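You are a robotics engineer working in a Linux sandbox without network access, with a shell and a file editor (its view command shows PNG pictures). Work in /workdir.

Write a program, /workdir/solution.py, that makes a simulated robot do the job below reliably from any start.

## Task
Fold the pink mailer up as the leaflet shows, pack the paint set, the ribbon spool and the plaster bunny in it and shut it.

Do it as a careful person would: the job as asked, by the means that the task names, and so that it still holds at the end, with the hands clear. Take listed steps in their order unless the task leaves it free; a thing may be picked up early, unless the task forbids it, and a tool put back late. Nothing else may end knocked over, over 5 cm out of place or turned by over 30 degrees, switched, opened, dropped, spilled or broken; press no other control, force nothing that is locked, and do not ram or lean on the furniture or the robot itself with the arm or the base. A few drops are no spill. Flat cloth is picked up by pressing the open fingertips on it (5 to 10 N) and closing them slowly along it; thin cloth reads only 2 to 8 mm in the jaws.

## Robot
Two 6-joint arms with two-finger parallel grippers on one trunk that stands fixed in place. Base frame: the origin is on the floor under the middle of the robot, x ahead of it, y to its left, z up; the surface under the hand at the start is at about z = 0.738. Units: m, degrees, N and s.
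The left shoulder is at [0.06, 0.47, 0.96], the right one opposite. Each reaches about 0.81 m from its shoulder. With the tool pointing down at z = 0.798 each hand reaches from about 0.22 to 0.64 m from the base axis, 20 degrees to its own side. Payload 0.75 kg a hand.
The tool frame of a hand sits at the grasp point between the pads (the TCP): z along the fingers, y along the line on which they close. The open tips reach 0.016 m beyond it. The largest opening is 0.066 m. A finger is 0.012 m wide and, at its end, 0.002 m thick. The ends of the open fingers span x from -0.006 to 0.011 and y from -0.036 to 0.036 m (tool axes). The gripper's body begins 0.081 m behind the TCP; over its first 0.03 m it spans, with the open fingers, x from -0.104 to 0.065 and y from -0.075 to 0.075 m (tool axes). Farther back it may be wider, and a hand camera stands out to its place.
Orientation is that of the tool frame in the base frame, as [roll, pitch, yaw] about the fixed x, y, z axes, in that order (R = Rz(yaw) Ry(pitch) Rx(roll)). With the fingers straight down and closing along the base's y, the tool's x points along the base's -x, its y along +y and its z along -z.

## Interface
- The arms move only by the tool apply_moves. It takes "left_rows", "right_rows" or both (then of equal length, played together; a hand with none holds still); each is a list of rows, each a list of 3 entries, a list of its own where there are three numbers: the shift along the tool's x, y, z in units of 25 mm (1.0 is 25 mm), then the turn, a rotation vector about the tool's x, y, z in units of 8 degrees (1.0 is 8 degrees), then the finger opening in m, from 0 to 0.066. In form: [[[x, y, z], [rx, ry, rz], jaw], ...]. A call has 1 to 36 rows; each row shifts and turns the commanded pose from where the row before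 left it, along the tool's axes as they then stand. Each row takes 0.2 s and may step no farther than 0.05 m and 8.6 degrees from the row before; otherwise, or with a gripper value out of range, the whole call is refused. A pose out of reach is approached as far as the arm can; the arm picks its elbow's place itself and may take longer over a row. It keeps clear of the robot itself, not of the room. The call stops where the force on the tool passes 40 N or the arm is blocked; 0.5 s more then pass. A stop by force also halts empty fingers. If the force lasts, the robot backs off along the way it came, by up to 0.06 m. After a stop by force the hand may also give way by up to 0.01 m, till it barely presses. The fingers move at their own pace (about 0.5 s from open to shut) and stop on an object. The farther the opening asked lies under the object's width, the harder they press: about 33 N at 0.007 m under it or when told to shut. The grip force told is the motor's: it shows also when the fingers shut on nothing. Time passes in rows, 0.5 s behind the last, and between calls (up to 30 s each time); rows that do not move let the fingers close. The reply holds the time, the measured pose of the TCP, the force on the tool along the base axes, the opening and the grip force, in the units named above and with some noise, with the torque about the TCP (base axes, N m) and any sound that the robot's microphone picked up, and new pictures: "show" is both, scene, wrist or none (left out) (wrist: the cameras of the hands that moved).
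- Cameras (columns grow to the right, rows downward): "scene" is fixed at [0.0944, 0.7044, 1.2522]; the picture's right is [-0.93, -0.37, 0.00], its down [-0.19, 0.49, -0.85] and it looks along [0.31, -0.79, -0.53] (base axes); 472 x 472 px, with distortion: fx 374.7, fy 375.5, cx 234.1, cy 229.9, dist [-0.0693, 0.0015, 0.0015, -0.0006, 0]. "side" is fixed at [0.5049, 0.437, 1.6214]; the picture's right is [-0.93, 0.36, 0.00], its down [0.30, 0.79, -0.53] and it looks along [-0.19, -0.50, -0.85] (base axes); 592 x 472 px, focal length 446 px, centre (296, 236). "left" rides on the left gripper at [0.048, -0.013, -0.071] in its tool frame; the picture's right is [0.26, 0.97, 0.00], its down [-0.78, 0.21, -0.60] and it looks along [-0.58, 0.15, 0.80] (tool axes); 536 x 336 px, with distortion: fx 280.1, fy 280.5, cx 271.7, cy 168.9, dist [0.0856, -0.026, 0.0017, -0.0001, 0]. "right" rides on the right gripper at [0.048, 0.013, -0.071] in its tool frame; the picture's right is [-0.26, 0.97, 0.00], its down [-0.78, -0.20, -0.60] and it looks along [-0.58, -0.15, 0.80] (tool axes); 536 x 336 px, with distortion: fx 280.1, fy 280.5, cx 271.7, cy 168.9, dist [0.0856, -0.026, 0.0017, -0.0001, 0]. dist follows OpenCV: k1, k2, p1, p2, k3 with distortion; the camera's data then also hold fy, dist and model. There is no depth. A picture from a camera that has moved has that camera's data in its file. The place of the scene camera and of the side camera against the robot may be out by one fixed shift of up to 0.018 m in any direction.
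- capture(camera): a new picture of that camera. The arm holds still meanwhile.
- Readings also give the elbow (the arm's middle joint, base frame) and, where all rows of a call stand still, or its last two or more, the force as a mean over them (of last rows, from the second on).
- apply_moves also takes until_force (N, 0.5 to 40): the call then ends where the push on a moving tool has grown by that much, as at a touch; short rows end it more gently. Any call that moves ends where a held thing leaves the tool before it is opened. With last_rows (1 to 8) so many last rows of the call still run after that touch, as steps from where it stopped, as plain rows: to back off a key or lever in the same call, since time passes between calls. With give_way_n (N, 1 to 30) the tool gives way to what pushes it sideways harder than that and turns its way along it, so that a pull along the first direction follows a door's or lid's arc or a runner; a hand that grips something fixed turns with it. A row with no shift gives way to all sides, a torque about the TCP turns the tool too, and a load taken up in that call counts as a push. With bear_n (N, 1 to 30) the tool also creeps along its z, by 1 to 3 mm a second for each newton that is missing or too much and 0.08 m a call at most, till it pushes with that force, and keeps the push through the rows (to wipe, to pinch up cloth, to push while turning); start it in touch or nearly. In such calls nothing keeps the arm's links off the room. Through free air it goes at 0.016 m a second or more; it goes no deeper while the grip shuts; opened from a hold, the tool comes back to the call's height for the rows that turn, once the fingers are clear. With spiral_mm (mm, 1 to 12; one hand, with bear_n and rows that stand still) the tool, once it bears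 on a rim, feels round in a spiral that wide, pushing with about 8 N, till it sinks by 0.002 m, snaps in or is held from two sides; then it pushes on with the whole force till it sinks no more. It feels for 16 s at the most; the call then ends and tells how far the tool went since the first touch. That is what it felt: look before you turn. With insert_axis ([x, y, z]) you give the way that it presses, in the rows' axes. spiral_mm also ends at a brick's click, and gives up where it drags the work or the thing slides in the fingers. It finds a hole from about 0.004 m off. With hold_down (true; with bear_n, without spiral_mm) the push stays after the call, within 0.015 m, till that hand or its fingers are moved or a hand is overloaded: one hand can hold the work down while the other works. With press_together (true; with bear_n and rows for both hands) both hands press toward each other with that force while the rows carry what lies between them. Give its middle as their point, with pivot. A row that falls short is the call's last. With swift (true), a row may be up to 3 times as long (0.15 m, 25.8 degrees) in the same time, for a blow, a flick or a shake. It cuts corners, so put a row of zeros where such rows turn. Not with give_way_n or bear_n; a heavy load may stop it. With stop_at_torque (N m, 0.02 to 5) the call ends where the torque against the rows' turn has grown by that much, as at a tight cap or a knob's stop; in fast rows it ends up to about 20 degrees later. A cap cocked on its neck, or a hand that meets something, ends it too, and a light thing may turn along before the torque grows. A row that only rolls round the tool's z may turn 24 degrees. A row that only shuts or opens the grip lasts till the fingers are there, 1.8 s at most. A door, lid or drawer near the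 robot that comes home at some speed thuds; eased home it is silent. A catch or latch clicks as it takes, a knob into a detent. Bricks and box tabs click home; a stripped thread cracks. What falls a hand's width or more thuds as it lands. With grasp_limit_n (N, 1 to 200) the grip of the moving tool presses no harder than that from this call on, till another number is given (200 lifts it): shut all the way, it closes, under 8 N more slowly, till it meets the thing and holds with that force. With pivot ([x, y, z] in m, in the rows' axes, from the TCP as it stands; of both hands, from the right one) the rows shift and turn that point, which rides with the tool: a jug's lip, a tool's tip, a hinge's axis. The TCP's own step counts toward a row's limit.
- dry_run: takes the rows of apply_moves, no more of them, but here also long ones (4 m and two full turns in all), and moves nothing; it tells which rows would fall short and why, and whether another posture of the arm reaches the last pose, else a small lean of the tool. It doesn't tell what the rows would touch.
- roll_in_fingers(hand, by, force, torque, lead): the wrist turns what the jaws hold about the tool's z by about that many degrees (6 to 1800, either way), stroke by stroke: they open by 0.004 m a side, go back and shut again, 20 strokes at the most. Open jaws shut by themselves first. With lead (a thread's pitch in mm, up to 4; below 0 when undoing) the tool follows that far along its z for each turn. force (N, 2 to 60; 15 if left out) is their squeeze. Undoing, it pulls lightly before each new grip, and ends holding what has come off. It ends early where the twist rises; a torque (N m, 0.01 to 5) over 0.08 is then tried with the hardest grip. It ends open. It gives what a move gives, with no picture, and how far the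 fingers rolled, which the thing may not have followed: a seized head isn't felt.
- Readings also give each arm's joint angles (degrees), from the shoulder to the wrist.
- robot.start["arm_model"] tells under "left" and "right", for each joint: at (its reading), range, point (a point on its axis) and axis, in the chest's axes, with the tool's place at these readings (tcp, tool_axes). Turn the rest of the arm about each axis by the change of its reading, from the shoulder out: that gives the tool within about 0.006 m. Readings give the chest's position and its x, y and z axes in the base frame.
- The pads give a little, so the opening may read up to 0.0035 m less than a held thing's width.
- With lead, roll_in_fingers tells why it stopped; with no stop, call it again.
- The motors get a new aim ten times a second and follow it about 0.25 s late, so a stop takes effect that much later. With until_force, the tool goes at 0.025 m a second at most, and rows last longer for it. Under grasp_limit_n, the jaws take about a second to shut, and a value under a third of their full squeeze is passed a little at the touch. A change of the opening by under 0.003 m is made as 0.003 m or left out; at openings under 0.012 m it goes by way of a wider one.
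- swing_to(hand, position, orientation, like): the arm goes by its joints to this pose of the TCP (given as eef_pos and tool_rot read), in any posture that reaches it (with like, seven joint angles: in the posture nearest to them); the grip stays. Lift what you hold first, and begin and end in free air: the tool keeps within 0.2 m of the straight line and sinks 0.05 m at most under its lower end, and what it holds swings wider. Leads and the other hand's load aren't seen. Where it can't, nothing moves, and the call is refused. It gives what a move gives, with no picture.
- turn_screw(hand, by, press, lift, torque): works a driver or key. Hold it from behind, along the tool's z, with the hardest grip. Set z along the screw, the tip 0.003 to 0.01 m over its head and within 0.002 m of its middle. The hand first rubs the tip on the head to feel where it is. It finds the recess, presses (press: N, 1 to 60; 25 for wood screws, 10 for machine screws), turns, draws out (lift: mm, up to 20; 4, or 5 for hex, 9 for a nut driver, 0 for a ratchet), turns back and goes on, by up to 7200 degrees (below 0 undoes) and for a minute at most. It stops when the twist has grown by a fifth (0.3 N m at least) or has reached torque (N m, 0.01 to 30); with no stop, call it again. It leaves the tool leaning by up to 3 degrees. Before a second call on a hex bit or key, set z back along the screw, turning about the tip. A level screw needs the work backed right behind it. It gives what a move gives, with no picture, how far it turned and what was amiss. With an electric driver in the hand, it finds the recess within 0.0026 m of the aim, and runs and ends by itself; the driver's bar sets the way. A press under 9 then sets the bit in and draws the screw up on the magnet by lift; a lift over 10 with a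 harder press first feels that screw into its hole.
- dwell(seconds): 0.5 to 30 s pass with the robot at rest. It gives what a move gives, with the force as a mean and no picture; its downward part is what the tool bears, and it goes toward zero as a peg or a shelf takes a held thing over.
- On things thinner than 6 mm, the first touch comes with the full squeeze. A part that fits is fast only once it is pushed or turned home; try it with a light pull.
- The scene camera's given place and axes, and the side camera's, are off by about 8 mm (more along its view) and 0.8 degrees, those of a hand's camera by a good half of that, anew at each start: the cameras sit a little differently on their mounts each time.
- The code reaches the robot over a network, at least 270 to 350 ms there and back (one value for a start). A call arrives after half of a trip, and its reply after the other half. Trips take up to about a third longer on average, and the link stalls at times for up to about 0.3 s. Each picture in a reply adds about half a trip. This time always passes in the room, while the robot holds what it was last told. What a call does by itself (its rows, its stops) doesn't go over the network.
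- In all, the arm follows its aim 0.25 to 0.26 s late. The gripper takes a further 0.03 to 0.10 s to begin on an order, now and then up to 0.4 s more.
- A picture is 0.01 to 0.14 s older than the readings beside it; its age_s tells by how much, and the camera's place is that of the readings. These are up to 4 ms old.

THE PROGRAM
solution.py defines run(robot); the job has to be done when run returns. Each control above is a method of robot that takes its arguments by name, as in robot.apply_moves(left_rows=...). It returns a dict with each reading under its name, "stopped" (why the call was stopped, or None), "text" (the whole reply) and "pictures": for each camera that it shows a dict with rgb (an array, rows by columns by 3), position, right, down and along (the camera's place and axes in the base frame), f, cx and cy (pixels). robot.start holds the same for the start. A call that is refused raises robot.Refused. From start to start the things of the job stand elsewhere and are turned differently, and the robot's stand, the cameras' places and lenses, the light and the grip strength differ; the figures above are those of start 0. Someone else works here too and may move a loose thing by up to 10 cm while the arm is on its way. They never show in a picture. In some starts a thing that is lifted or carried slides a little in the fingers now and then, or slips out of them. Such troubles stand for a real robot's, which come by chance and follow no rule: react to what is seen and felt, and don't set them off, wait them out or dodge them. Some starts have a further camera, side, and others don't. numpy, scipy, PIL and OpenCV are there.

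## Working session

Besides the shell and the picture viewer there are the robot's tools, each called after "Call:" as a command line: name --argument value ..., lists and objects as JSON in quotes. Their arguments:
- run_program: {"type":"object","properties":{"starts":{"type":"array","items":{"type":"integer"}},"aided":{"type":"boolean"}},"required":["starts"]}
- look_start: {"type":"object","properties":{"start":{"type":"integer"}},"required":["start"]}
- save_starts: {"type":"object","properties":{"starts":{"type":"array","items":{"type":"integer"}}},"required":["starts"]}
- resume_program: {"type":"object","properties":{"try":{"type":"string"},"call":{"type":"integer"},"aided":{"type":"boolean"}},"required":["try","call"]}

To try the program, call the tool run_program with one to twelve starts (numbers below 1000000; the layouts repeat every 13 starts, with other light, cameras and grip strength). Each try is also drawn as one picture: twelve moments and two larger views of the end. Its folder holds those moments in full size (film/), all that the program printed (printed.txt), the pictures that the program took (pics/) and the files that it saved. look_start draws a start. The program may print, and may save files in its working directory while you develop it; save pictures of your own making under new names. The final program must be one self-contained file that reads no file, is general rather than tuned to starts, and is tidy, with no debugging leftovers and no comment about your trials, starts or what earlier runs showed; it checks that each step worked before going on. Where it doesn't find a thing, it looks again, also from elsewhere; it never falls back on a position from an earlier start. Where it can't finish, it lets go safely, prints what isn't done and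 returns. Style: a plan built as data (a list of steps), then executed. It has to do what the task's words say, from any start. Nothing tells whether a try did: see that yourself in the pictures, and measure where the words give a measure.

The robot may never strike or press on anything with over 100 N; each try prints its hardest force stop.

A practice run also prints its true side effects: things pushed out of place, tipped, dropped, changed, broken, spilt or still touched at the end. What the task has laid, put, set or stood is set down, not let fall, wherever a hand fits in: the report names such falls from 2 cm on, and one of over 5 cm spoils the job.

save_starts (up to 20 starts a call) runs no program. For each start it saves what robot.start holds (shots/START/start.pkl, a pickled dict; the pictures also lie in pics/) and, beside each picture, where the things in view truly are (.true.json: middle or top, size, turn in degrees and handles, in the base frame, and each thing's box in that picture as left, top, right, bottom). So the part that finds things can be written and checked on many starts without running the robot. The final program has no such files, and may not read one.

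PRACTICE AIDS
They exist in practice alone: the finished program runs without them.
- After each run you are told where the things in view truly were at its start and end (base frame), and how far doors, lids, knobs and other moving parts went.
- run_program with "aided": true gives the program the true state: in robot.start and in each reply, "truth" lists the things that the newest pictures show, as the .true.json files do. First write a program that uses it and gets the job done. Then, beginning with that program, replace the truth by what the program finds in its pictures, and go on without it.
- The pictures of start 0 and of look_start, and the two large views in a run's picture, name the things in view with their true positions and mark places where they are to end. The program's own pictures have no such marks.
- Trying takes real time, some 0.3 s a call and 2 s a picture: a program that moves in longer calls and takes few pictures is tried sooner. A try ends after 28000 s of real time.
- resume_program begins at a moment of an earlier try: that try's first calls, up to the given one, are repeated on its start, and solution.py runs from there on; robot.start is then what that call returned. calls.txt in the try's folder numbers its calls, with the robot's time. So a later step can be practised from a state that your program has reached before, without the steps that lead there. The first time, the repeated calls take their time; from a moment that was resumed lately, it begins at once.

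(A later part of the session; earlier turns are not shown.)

```bash
cd /workdir && ls -la . src dev tmp | head -120
```

```text
.:
total 96
drwxr-xr-x  9 agent agent  4096 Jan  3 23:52 .
drwxr-xr-x 22 root  root   4096 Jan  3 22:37 ..
drwxr-xr-x  2 agent agent  4096 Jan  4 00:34 dev
-rwxr-xr-x  1 agent agent   115 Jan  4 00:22 mk
-rwxr-xr-x  1 agent agent   109 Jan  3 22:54 out
drwxr-xr-x  2 agent agent  4096 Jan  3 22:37 pics
drwxr-xr-x 27 agent agent  4096 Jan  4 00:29 runs
drwxr-xr-x 22 agent agent  4096 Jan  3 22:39 shots
-rw-r--r--  1 agent agent 47978 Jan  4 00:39 solution.py
drwxr-xr-x  2 agent agent  4096 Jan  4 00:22 src
drwxr-xr-x  3 agent agent  4096 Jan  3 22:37 start0
drwxr-xr-x  2 agent agent  4096 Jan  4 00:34 tmp

dev:
total 56
drwxr-xr-x 2 agent agent 4096 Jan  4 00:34 .
drwxr-xr-x 9 agent agent 4096 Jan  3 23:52 ..
-rw-r--r-- 1 agent agent 3859 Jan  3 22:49 blank0.py
-rw-r--r-- 1 agent agent 3220 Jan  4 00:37 design.py
-rw-r--r-- 1 agent agent 2495 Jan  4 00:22 devkit.py
-rw-r--r-- 1 agent agent  160 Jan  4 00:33 exp.py
-rw-r--r-- 1 agent agent 2594 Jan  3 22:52 exp1.py
-rw-r--r-- 1 agent agent 1267 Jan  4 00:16 exp_back.py
-rw-r--r-- 1 agent agent 1070 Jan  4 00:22 exp_back2.py
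-rw-r--r-- 1 agent agent 1474 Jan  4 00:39 exphead.py
-rw-r--r-- 1 agent agent 2408 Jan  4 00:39 fake.py
-rw-r--r-- 1 agent agent 1570 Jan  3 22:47 kin0.py
-rw-r--r-- 1 agent agent 1996 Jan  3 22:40 lib0.py
-rw-r--r-- 1 agent agent  998 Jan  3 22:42 vis0.py

src:
total 68
drwxr-xr-x 2 agent agent  4096 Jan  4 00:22 .
drwxr-xr-x 9 agent agent  4096 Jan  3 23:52 ..
-rw-r--r-- 1 agent agent  5020 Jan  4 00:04 10_geometry.py
-rw-r--r-- 1 agent agent  4410 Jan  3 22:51 20_pictures.py
-rw-r--r-- 1 agent agent  3388 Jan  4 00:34 30_mailer.py
-rw-r--r-- 1 agent agent  8851 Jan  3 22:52 40_calibration.py
-rw-r--r-- 1 agent agent  1891 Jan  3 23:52 45_clearance.py
-rw-r--r-- 1 agent agent 11111 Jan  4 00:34 50_motion.py
-rw-r--r-- 1 agent agent  5547 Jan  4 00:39 60_bench.py
-rw-r--r-- 1 agent agent  3631 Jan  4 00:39 70_folding.py

tmp:
total 127860
drwxr-xr-x 2 agent agent      4096 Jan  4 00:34 .
drwxr-xr-x 9 agent agent      4096 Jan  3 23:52 ..
-rw-r--r-- 1 agent agent   1538819 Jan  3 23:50 a.png
-rw-r--r-- 1 agent agent       421 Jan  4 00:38 a.txt
-rw-r--r-- 1 agent agent    634649 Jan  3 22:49 b.png
-rw-r--r-- 1 agent agent 127882305 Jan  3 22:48 cal.pkl
-rw-r--r-- 1 agent agent    147995 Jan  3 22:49 cal2.pkl
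-rw-r--r-- 1 agent agent       983 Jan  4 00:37 d1.py
-rw-r--r-- 1 agent agent    642640 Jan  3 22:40 leaf.png
-rw-r--r-- 1 agent agent     40958 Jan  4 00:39 log.pkl
-rw-r--r-- 1 agent agent       759 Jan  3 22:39 mont.py
-rw-r--r-- 1 agent agent       670 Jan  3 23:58 t.py
-rw-r--r-- 1 agent agent      4842 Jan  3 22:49 t2.py
```

```bash
cd /workdir && cat src/10_geometry.py src/20_pictures.py src/30_mailer.py
```

```text
"""Folds a roll-end mailer, packs three things in it and shuts it.

Lengths are in millimetres and angles in degrees; poses are 4 x 4 matrices. The pose of a
hand is that of its fingertips. The mailer's frame lies on the table under the middle of its
floor: u points from the front wall to the lid, v to the left, w up.
"""
from dataclasses import dataclass, field, replace
from functools import lru_cache
from itertools import product

import cv2
import numpy as np
from scipy import ndimage, optimize
from scipy.spatial import ConvexHull, cKDTree
from scipy.spatial.transform import Rotation

HANDS = ("left", "right")
SIDE = {"left": 1, "right": -1}
OTHER = {"left": "right", "right": "left"}
X, Y, Z = np.eye(3)


class Trouble(Exception):
    """A step did not have the result that it should have."""


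# ---------------------------------------------------------------- geometry

def unit(v):
    v = np.asarray(v, float)
    return v / (np.linalg.norm(v, axis=-1, keepdims=True) + 1e-12)


def turn(vector):
    """Rotation matrix of a rotation vector."""
    return cv2.Rodrigues(np.radians(np.asarray(vector, float)))[0]


def turn_vector(matrix):
    return Rotation.from_matrix(matrix).as_rotvec(degrees=True)


def pose(place=(0, 0, 0), axes=None):
    result = np.eye(4)
    result[:3, 3] = place
    if axes is not None:
        result[:3, :3] = axes
    return result


def inverse(frame):
    return pose(-frame[:3, :3].T @ frame[:3, 3], frame[:3, :3].T)


def carry(frame, points):
    return np.asarray(points, float) @ frame[:3, :3].T + frame[:3, 3]


def turn_about(point, vector):
    axes = turn(vector)
    return pose(point - axes @ np.asarray(point, float), axes)


def level_pose(x, y, z, yaw):
    return pose((x, y, z), turn(yaw * Z))


def yaw_of(frame):
    return np.degrees(np.arctan2(frame[1, 0], frame[0, 0]))


def shifted(frame, by):
    return pose(by) @ frame


def distance(a, b):
    """Shift and turn between two poses."""
    cosine = (np.trace(a[:3, :3].T @ b[:3, :3]) - 1) / 2
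    return np.linalg.norm(a[:3, 3] - b[:3, 3]), np.degrees(np.arccos(np.clip(cosine, -1, 1)))


def between(a, b, count):
    """So many evenly spaced poses after a, the last of them b."""
    spin = turn_vector(a[:3, :3].T @ b[:3, :3])
    return [pose(a[:3, 3] + t * (b[:3, 3] - a[:3, 3]), a[:3, :3] @ turn(t * spin))
            for t in np.arange(1, count + 1) / count]


def sin(angle):
    return np.sin(np.radians(angle))


def cos(angle):
    return np.cos(np.radians(angle))


# ---------------------------------------------------------------- the arms' kinematics

SHOULDER = {hand: np.array([60.0, 470.0 * side, 960.0]) for hand, side in SIDE.items()}
UPPER_ARM, FOREARM, ELBOW_CRANK = 305.9, 300.0, 11.25
TIP_FROM_TCP = pose((2.8, 0, 16))
TIP_FROM_WRIST = np.array([2.8, 0, 215.7])
JOINT_RANGE = np.array([[-172, 172], [-100, 69], [16, 175], [-172, 172], [5, 124], [-173, 173]])


def forward(hand, joints):
    sense = -SIDE[hand]
    axes = turn(sense * joints[0] * Z)
    elbow = SHOULDER[hand] + axes @ turn((joints[1] + ELBOW_CRANK) * Y) @ Z * UPPER_ARM
    axes = axes @ turn((joints[1] + joints[2] - 90) * Y)
    wrist = elbow + axes[:, 0] * FOREARM
    axes = (axes @ turn(sense * joints[3] * X) @ turn(joints[4] * Y)
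            @ turn(sense * joints[5] * X) @ turn(90 * Y))
    return pose(wrist + axes @ TIP_FROM_WRIST, axes)


def backward(hand, tip):
    """Joint angles for a pose, elbow up; None if it is too far away."""
    sense = -SIDE[hand]
    span = carry(tip, -TIP_FROM_WRIST) - SHOULDER[hand]
    reach = np.linalg.norm(span)
    if not 100 < reach < UPPER_ARM + FOREARM:
        return None
    bearing = np.degrees(np.arctan2(span[1], span[0]))
    at_shoulder, at_wrist, from_vertical = np.degrees(np.arccos([
        (UPPER_ARM ** 2 + reach ** 2 - FOREARM ** 2) / (2 * UPPER_ARM * reach),
        (FOREARM ** 2 + reach ** 2 - UPPER_ARM ** 2) / (2 * FOREARM * reach), span[2] / reach]))
    lift, bend = from_vertical - at_shoulder - ELBOW_CRANK, at_shoulder + at_wrist + ELBOW_CRANK
    rest = (turn(bearing * Z) @ turn((lift + bend - 90) * Y)).T @ tip[:3, :3] @ turn(-90 * Y)
    roll, pitch, spin = np.degrees([np.arctan2(rest[1, 0], -rest[2, 0]),
                                    np.arccos(np.clip(rest[0, 0], -1, 1)),
                                    np.arctan2(rest[0, 1], rest[0, 2])])
    return np.array([sense * bearing, lift, bend, sense * roll, pitch, sense * spin])


def within_range(joints):
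    return joints is not None and bool(np.all((joints > JOINT_RANGE[:, 0]) & (joints < JOINT_RANGE[:, 1])))


def read_pose(reply, hand):
    axes = Rotation.from_euler("xyz", reply[hand + "_tool_rot"], degrees=True).as_matrix()
    return pose(1000 * np.array(reply[hand + "_eef_pos"]), axes) @ TIP_FROM_TCP


def read_joints(reply, hand):
    told = np.delete(np.array(reply[hand + "_joint angles"], float), 2)
    finer = backward(hand, read_pose(reply, hand))
    return finer if finer is not None and np.abs(finer - told).max() < 1 else told


# ---------------------------------------------------------------- pictures

class Picture:
    """One picture with its lens, the place told for its camera and what its colours say."""

    def __init__(self, name, data, reading):
        self.name, self.rgb = name, np.asarray(data["rgb"])
        self.size = np.array(self.rgb.shape[1::-1])
        self.focal = np.array([data["f"], data.get("fy", data["f"])])
        self.centre = np.array([data["cx"], data["cy"]])
        self.dist = np.array(data.get("dist", np.zeros(5)), float)
        left, _, right = np.linalg.svd(np.column_stack([data["right"], data["down"], data["along"]]))
        self.told = pose(1000 * np.asarray(data["position"]), left @ right)
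        self.camera = self.told
        self.joints = {hand: read_joints(reading, hand) for hand in HANDS}
        self.gaps = {hand: 1000 * reading[hand + "_finger_gap"] for hand in HANDS}
        self.mount = inverse(read_pose(reading, name)) @ self.told if name in HANDS else None
        self.smooth = cv2.GaussianBlur(self.rgb.astype(np.float32), (0, 0), 0.8)
        self.light = self.smooth.max(2)
        self.pinkness = self.smooth @ np.float32([1, -2, 1])
        self.dark = self.light < 0.33 * np.percentile(self.light, 90)
        self.pink = (self.pinkness > 0.16 * (self.light + 10)) & ~self.dark
        solid = cv2.morphologyEx(self.dark.astype(np.uint8), cv2.MORPH_OPEN, np.ones((7, 7)))
        self.hidden = cv2.dilate(solid, np.ones((11, 11))) > 0

    def project(self, points, camera=None):
        """Pixels of points; those far out of view land far outside the picture."""
        local = carry(inverse(self.camera if camera is None else camera), points)
        depth = np.maximum(local[..., 2], np.hypot(local[..., 0], local[..., 1]) / 1.7 + 1e-6)
        x, y = local[..., 0] / depth, local[..., 1] / depth
        k1, k2, p1, p2, k3 = self.dist
        r = x * x + y * y
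        gain = 1 + r * (k1 + r * (k2 + r * k3))
        bent = np.stack([x * gain + 2 * p1 * x * y + p2 * (r + 2 * x * x),
                         y * gain + 2 * p2 * x * y + p1 * (r + 2 * y * y)], -1)
        return bent * self.focal + self.centre

    def rays(self, pixels):
        lens = np.array([[self.focal[0], 0, self.centre[0]], [0, self.focal[1], self.centre[1]], [0, 0, 1]])
        flat = cv2.undistortPoints(np.array(pixels, float).reshape(-1, 1, 2), lens, self.dist)[:, 0]
        return unit(np.c_[flat, np.ones(len(flat))]) @ self.camera[:3, :3].T

    def on_level(self, pixels, height):
        rays = self.rays(pixels)
        return self.camera[:3, 3] + rays * ((height - self.camera[2, 3]) / rays[:, 2:])

    def shows(self, pixels, rim=6):
        return np.all((pixels > rim) & (pixels < self.size - 1 - rim), -1)


def sample(image, pixels):
    return ndimage.map_coordinates(np.asarray(image, np.float32), [pixels[..., 1], pixels[..., 0]],
                                   order=1, mode="nearest")


def mask_edge(mask, skip):
    """Pixels on the edge of a mask and their outward normals."""
    rows, columns = np.nonzero(mask & ~ndimage.binary_erosion(mask, border_value=1) & ~skip)
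    down, right = np.gradient(cv2.GaussianBlur(mask.astype(np.float32), (0, 0), 2))
    return np.c_[columns, rows].astype(float), -unit(np.c_[right[rows, columns], down[rows, columns]])


def edge_offsets(image, pixels, normals):
    """How far along each normal the image steps down, and by how much it does."""
    profile = sample(image, pixels[:, None] + normals[:, None] * np.linspace(-4, 4, 17)[:, None])
    high, low = profile[:, :3].mean(1), profile[:, -3:].mean(1)
    share = np.clip((profile - low[:, None]) / np.maximum(high - low, 1e-3)[:, None], 0, 1)
    return (share.mean(1) - 0.5) * 8.5, high - low


def fit(misfit, start, spread, middle=0.0, rounds=30):
    """Robust least squares, with a normal prior of that spread about the middle."""
    def residuals(x):
        r = misfit(x)
        return np.r_[np.sign(r) * np.sqrt(np.log1p(r * r)), (x - middle) / spread]

    start = np.asarray(start, float)
    found = optimize.least_squares(lambda d: residuals(start + d), 0 * start, x_scale=spread,
                                   max_nfev=rounds, ftol=1e-5)
    return start + found.x


def nudge(six, depth):
    """A small shift and turn of a camera about the point that far ahead of it."""
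    return pose(six[:3]) @ turn_about(depth * Z, six[3:])


# ---------------------------------------------------------------- the mailer

CARD = 3.0


@dataclass
class Panel:
    """A panel's outline in the flat blank and the crease that joins it to its parent."""
    parent: str
    crease: tuple
    axis: tuple
    corners: np.ndarray


def make_panels():
    def panel(parent, crease, axis, corners, flip=(1, 1)):
        flat = np.array(corners, float) * flip
        if flip[0] * flip[1] < 0:
            flat = flat[::-1]
        return Panel(parent, np.array([*crease, CARD / 2]), axis, np.c_[flat, np.full(len(flat), CARD / 2)])

    ear = [(62, 90), (125.5, 90), (124, 120), (110, 145), (66, 145), (62, 141)]
    wing = [(130.7, 81.5), (234.8, 81.5), (214, 142.3), (178.5, 142.3), (165, 134.2), (150.2, 122),
            (140.2, 110), (133.7, 97)]
    panels = {
        "floor": panel(None, (0, 0), Z, [(-59, -93.3), (59, -93.3), (59, 93.3), (-59, 93.3)]),
        "front wall": panel("floor", (-59, 0), Y, [(-127.5, -90), (-59, -90), (-59, 90), (-127.5, 90)]),
        "back wall": panel("floor", (59, 0), -Y, [(59, -90), (128, -90), (128, 90), (59, 90)]),
        "lid": panel("back wall", (128, 0), -Y, [(128, -81.5), (242.4, -81.5), (242.4, 81.5), (128, 81.5)]),
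        "tuck flap": panel("lid", (242.4, 0), -Y, [(242.4, -78.2), (288, -77.5), (299, -71.7), (304.5, -60),
                                                  (304.5, 60), (299, 71.7), (288, 77.5), (242.4, 78.2)])}
    for hand, side in SIDE.items():
        axis, flip = side * X, (1, side)
        panels[hand + " front ear"] = panel("front wall", (0, side * 90), axis, ear, (-1, side))
        panels[hand + " back ear"] = panel("back wall", (0, side * 90), axis, ear, flip)
        panels[hand + " lid wing"] = panel("lid", (0, side * 81.5), axis, wing, flip)
        panels[hand + " outer wall"] = panel("floor", (0, side * 93.3), axis,
                                             [(-60.3, 93.3), (60.3, 93.3), (60.3, 162.3), (-60.3, 162.3)], flip)
        panels[hand + " wall top"] = panel(hand + " outer wall", (0, side * 162.3), axis,
                                           [(-55.5, 162.3), (55.5, 162.3), (55.3, 169), (-55.3, 169)], flip)
        panels[hand + " inner wall"] = panel(hand + " wall top", (0, side * 169), axis,
                                             [(-55.3, 169), (55.3, 169), (53, 237.2), (-53, 237.2)], flip)
    return panels


PANELS = make_panels()


def panel_frames(folds):
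    """For each panel, what takes it from the flat blank to its place at these fold angles."""
    frames = {}
    for name, panel in PANELS.items():
        frames[name] = frames.get(panel.parent, np.eye(4)) @ turn_about(panel.crease, folds.get(name, 0) * panel.axis)
    return frames



@lru_cache(None)
def panel_points(name):
    """Points along a panel's edges and over its face, in the flat blank."""
    corners = PANELS[name].corners
    rim = np.vstack([np.linspace(a, b, int(np.linalg.norm(b - a) / 7) + 1, endpoint=False)
                     for a, b in zip(corners, np.roll(corners, -1, 0))])
    middle = corners.mean(0)
    return np.vstack([rim] + [middle + share * (rim[::skip] - middle) for share, skip in ((0.7, 2), (0.4, 4), (0.1, 12))])


def card_points(folds):
    """Points all over the mailer at these fold angles."""
    return np.vstack([carry(frame, panel_points(name)) for name, frame in panel_frames(folds).items()])
```

```bash
cd /workdir && cat src/45_clearance.py src/50_motion.py
```

```text
# ---------------------------------------------------------------- keeping the hands clear

PLATFORM_FRONT, PLATFORM_TOP = 170.0, 833.0
FINGER_SECTIONS = ((0, (-5, 5), 1.5), (-30, (-15, 11.5), 13.6), (-55, (-24, 22), 23), (-70, (-30, 30), 24),
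                   (-97, (-30, 30), 25))
BODY_BLOCKS = (((-30, 30), (-75, 75), (-127, -97)), ((-110, -30), (-22, 22), (-162, -115)),
               ((30, 65), (-28, 28), (-127, -88)), ((-36, 36), (-32, 32), (-240, -127)))


class Solid:
    """A union of convex parts, with points all over its surface."""

    def __init__(self, parts):
        self.hulls = [ConvexHull(part) for part in parts]
        shares = np.array([(i, j, 12 - i - j) for i in range(13) for j in range(13 - i)]) / 12
        points = np.vstack([shares @ hull.points[face] for hull in self.hulls for face in hull.simplices])
        corners = np.vstack(parts)
        self.points = np.vstack([corners, points[np.unique(np.round(points / 12), axis=0, return_index=True)[1]]])

    def away(self, points):
        """How far points lie outside, or a little less."""
        return np.min([(points @ hull.equations[:, :3].T + hull.equations[:, 3]).max(-1) for hull in self.hulls], 0)


@lru_cache(None)
def hand_solid(gap):
    fingers = [[(x, side * (gap / 2 + y), z) for z, xs, thick in FINGER_SECTIONS for x in xs for y in (0, thick)]
               for side in (1, -1)]
    return Solid(fingers + [list(product(*block)) for block in BODY_BLOCKS])


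def hands_apart(tips, gaps):
    solids = {hand: hand_solid(round(gaps[hand])) for hand in HANDS}
    return min(solids[hand].away(carry(inverse(tips[hand]) @ tips[other], solids[other].points)).min()
               for hand, other in OTHER.items())


def off_platform(tip, gap):
    points = carry(tip, hand_solid(round(gap)).points)
    return np.maximum(points[:, 0] - PLATFORM_FRONT, points[:, 2] - PLATFORM_TOP).min()

# ---------------------------------------------------------------- moving the arms

OPEN = 66.0
ROW_TIME, MOST_ROWS = 0.2, 36
STIFFNESS = np.array([43, 265, 227, 80, 37, 10.4])


def hand_pose(place, heading=0.0, lean=0.0, twist=0.0):
    """Fingers that lean from straight down so as to point toward the heading.

    The twist is the bearing of the hand's camera from the fingers before they lean.
    """
    down = turn(twist * Z) @ np.diag([1.0, -1, -1])
    return pose(place, turn(lean * np.array([sin(heading), -cos(heading), 0])) @ down)


def backed(tip, by):
    return tip @ pose(-by * Z)


def mirrored(hand, frame):
    """A pose of the left hand as it is, or its mirror image for the right hand."""
    flip = np.diag([1, SIDE[hand], 1, 1])
    return flip @ frame @ flip


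def give(hand, joints, push):
    """By how much the soft joints yield when the fingertips push with this force."""
    if not np.any(push):
        return np.zeros(6)
    levers = np.array([forward(hand, joints + 0.01 * one)[:3, 3] for one in np.eye(6)]) - forward(hand, joints)[:3, 3]
    return np.degrees(levers / 1000 / np.radians(0.01) @ push / STIFFNESS)


@dataclass
class Aim:
    """Where the fingertips are to be, how far open (None: as they are) and how they are to push."""
    pose: np.ndarray
    jaw: float = None
    push: np.ndarray = field(default_factory=lambda: np.zeros(3))

    def toward(self, goal, count):
        jaws = np.linspace(self.jaw, self.jaw if goal.jaw is None else goal.jaw, count + 1)[1:]
        pushes = np.linspace(self.push, goal.push, count + 1)[1:]
        return [Aim(*parts) for parts in zip(between(self.pose, goal.pose, count), jaws, pushes)]


class Arm:
    """One arm's commands. Each joint is led by as much as its friction holds it back."""

    def __init__(self, hand, reading):
        self.hand = hand
        self.jaw = OPEN
        self.restart(reading)
        self.lead = np.array([[-0.3, -1.8, -1.0, -0.3, -0.15, -0.35], [0.3, -0.5, 0.1, 0.35, 0.3, 0.5]])

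    def led(self):
        rising = (1 + self.sense) / 2
        lead = (1 - rising) * self.lead[0] + rising * self.lead[1]
        return forward(self.hand, self.aim + lead + give(self.hand, self.aim, self.push))

    def lead_to(self, joints, aim):
        self.sense = np.clip(self.sense + (joints - self.aim) / 0.04, -1, 1)
        self.aim, self.push = joints, aim.push
        return self.led(), aim.jaw

    def row(self, command, jaw):
        step = TIP_FROM_TCP @ inverse(self.command) @ command @ inverse(TIP_FROM_TCP)
        self.command, self.jaw = command, jaw
        return [(step[:3, 3] / 25).tolist(), (turn_vector(step[:3, :3]) / 8).tolist(), float(jaw) / 1000]

    def restart(self, reading):
        """After a stop the robot goes on from about where the arm has got to."""
        self.aim, self.command = read_joints(reading, self.hand), read_pose(reading, self.hand)
        self.sense, self.push, self.exact = np.zeros(6), np.zeros(3), False

    def learn(self, joints):
        """Adjusts the leads by how far the joints came to rest from their aim, in free air."""
        short = np.clip(self.aim - joints, -0.6, 0.6)
        self.lead[0] += 0.7 * short * (self.sense == -1)
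        self.lead[1] += 0.7 * short * (self.sense == 1)


class Rig:
    """The robot, moved by true poses of its fingertips."""

    def __init__(self, robot):
        self.robot, self.reading = robot, robot.start
        self.calibration = Calibration()
        self.arms = {hand: Arm(hand, robot.start) for hand in HANDS}
        self.fixed_cameras = [name for name in ("scene", "side") if name in robot.start["pictures"]]
        self.heard = ""

    def tip(self, hand):
        return self.calibration.true_pose(hand, read_joints(self.reading, hand))

    def aim(self, hand):
        return self.calibration.true_pose(hand, self.arms[hand].aim)

    def gap(self, hand):
        return 1000 * self.reading[hand + "_finger_gap"]

    def reaches(self, hand, tip):
        return within_range(self.calibration.joints_for(hand, tip))

    def look(self, name):
        picture = Picture(name, self.robot.capture(camera=name)["pictures"][name], self.reading)
        picture.camera = self.calibration.camera(picture)
        return picture

    def anchor(self, hand):
        """Makes the robot's own command known exactly; the hand must be in free air."""
        arm = self.arms[hand]
        tcp = arm.command @ inverse(TIP_FROM_TCP)
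        self.reading = self.robot.swing_to(
            hand=hand, position=(tcp[:3, 3] / 1000).tolist(), like=self.reading[hand + "_joint angles"],
            orientation=Rotation.from_matrix(tcp[:3, :3]).as_euler("xyz", degrees=True).tolist())
        arm.exact = True

    def send(self, commands, rest=0, **options):
        """Plays equally long lists of commands and openings for one hand or both."""
        rows = {hand: [] for hand in commands}
        for stage in zip(*commands.values()):
            count = 1
            for hand, (command, _) in zip(commands, stage):
                shift, spin = distance(self.arms[hand].command, command)
                count = max(count, int(np.ceil(max(shift / 45, spin / 8.4))))
            for hand, (command, jaw) in zip(commands, stage):
                arm = self.arms[hand]
                rows[hand] += [arm.row(part, jaw) for part in between(arm.command, command, count)]
        for hand in commands:
            rows[hand] += [self.arms[hand].row(*commands[hand][-1]) for _ in range(rest)]
        total = len(next(iter(rows.values())))
        for part in np.array_split(np.arange(total), int(np.ceil(total / MOST_ROWS))):
            chunk = {hand + "_rows": rows[hand][part[0]:part[-1] + 1] for hand in rows}
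            self.reading = self.robot.apply_moves(**chunk, **options)
            self.heard += self.reading["text"]
            if self.reading["stopped"] or "out of reach" in self.reading["text"]:
                for hand in commands:
                    self.arms[hand].restart(self.reading)
                raise Trouble(self.reading["stopped"] or "an arm fell short of its aim")

    def room(self, aims, obstacles=None):
        """How far the hands at these aims keep from the robot and the obstacles."""
        tips = {hand: aims[hand].pose if hand in aims else self.tip(hand) for hand in HANDS}
        gaps = {hand: aims[hand].jaw if hand in aims else self.gap(hand) for hand in HANDS}
        room = [hands_apart(tips, gaps)]
        for hand, aim in aims.items():
            joints = self.calibration.joints_for(hand, aim.pose)
            if not within_range(joints):
                return -np.inf
            room.append(off_platform(forward(hand, joints + give(hand, joints, aim.push)), aim.jaw))
            if obstacles is not None:
                room.append(hand_solid(round(aim.jaw)).away(carry(inverse(aim.pose), obstacles)).min())
        return min(room)

    def vet(self, ways):
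        """Refuses ways that an arm cannot go, or on which a hand would meet the robot."""
        room = [self.room(dict(zip(ways, stage))) for stage in zip(*ways.values())]
        if not min(room) > min(3, room[0] - 3):
            raise Trouble("an arm cannot follow its path")

    def move(self, paths, speed=120.0, rest=0, **options):
        """Takes the hands through their lists of aims, in step with each other."""
        ways = {hand: [Aim(self.aim(hand), self.arms[hand].jaw, self.arms[hand].push)] for hand in paths}
        for stage in zip(*paths.values()):
            count = 1
            for hand, goal in zip(paths, stage):
                last = ways[hand][-1]
                shift, spin = distance(last.pose, goal.pose)
                strain = np.abs(give(hand, self.arms[hand].aim, goal.push - last.push)).max()
                count = max(count, int(np.ceil(max(shift / (speed * ROW_TIME), spin / 7, strain))))
            for hand, goal in zip(paths, stage):
                ways[hand] += ways[hand][-1].toward(goal, count)
        ways = {hand: way[1:] for hand, way in ways.items()}
        self.vet(ways)
        self.send({hand: [self.arms[hand].lead_to(self.calibration.joints_for(hand, aim.pose), aim) for aim in way]
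                   for hand, way in ways.items()}, rest, **options)

    def leg(self, hand, start, end):
        """Aims along a straight line on which the wrist turns as its joints would have it."""
        first, last = (self.calibration.joints_for(hand, aim.pose) for aim in (start, end))
        if first is None or last is None:
            return [end]
        count = 1 + int(max(np.abs(last - first).max() / 7, distance(start.pose, end.pose)[0] / 20))
        aims = start.toward(end, count)
        if distance(start.pose, end.pose)[1] > 60:
            for aim, joints in zip(aims, np.linspace(first, last, count + 1)[1:]):
                aim.pose[:3, :3] = self.calibration.true_pose(hand, joints)[:3, :3]
        return aims

    def travel(self, hand, goal, jaw, obstacles):
        """Takes a hand to the goal by the shortest of a few ways round that keeps clear."""
        start, end = Aim(self.aim(hand), max(self.arms[hand].jaw, self.gap(hand))), Aim(goal, jaw)

        def exits(tip):
            places = [tip, *(shifted(tip, by * Z) for by in (30, 80, 160)), *(backed(tip, by) for by in (40, 110))]
            return places + [shifted(place, (-30, 110 * SIDE[hand], 0)) for place in places[:4]]

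        def length(ends):
            return np.linalg.norm(np.diff([tip[:3, 3] for tip in (start.pose, *ends, goal)], axis=0), axis=1).sum()

        def wanted(aim):
            return min(14, *(room - 2 + 0.1 * distance(aim.pose, near.pose)[0] for near, room in tight))

        tight = [(aim, self.room({hand: aim}, obstacles)) for aim in (start, end)]
        for slack in (0, 8):
            for out, back in sorted(product(exits(start.pose), exits(goal)), key=length):
                corners = [start, Aim(out, start.jaw), Aim(back, jaw), end]
                legs = [self.leg(hand, *pair) for pair in zip(corners, corners[1:])]
                if all(self.room({hand: aim}, obstacles) > wanted(aim) - slack for aim in corners + sum(legs, [])):
                    return self.move({hand: [Aim(aim.pose) for aim in legs[0]] + legs[1] + legs[2]}, speed=200)
        raise Trouble(f"the {hand} hand finds no clear way")

    def wait(self, seconds):
        self.reading = self.robot.dwell(seconds=seconds)

    def press_on(self, hand, force):
        self.move({hand: [Aim(self.aim(hand), push=self.arms[hand].push - force * Z)]})

    def settle(self, hand, tolerance=1.5, tries=3):
        """Brings a hand that is in free air onto its aim."""
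        arm = self.arms[hand]
        for attempt in range(tries + 1):
            joints = read_joints(self.reading, hand)
            arm.learn(joints)
            if distance(self.tip(hand), self.aim(hand))[0] <= tolerance or attempt == tries:
                return
            off = np.abs(arm.aim - joints) > 0.12
            arm.sense[off] = np.sign(arm.aim - joints)[off]
            self.send({hand: [(arm.led(), arm.jaw)]}, rest=1)
```

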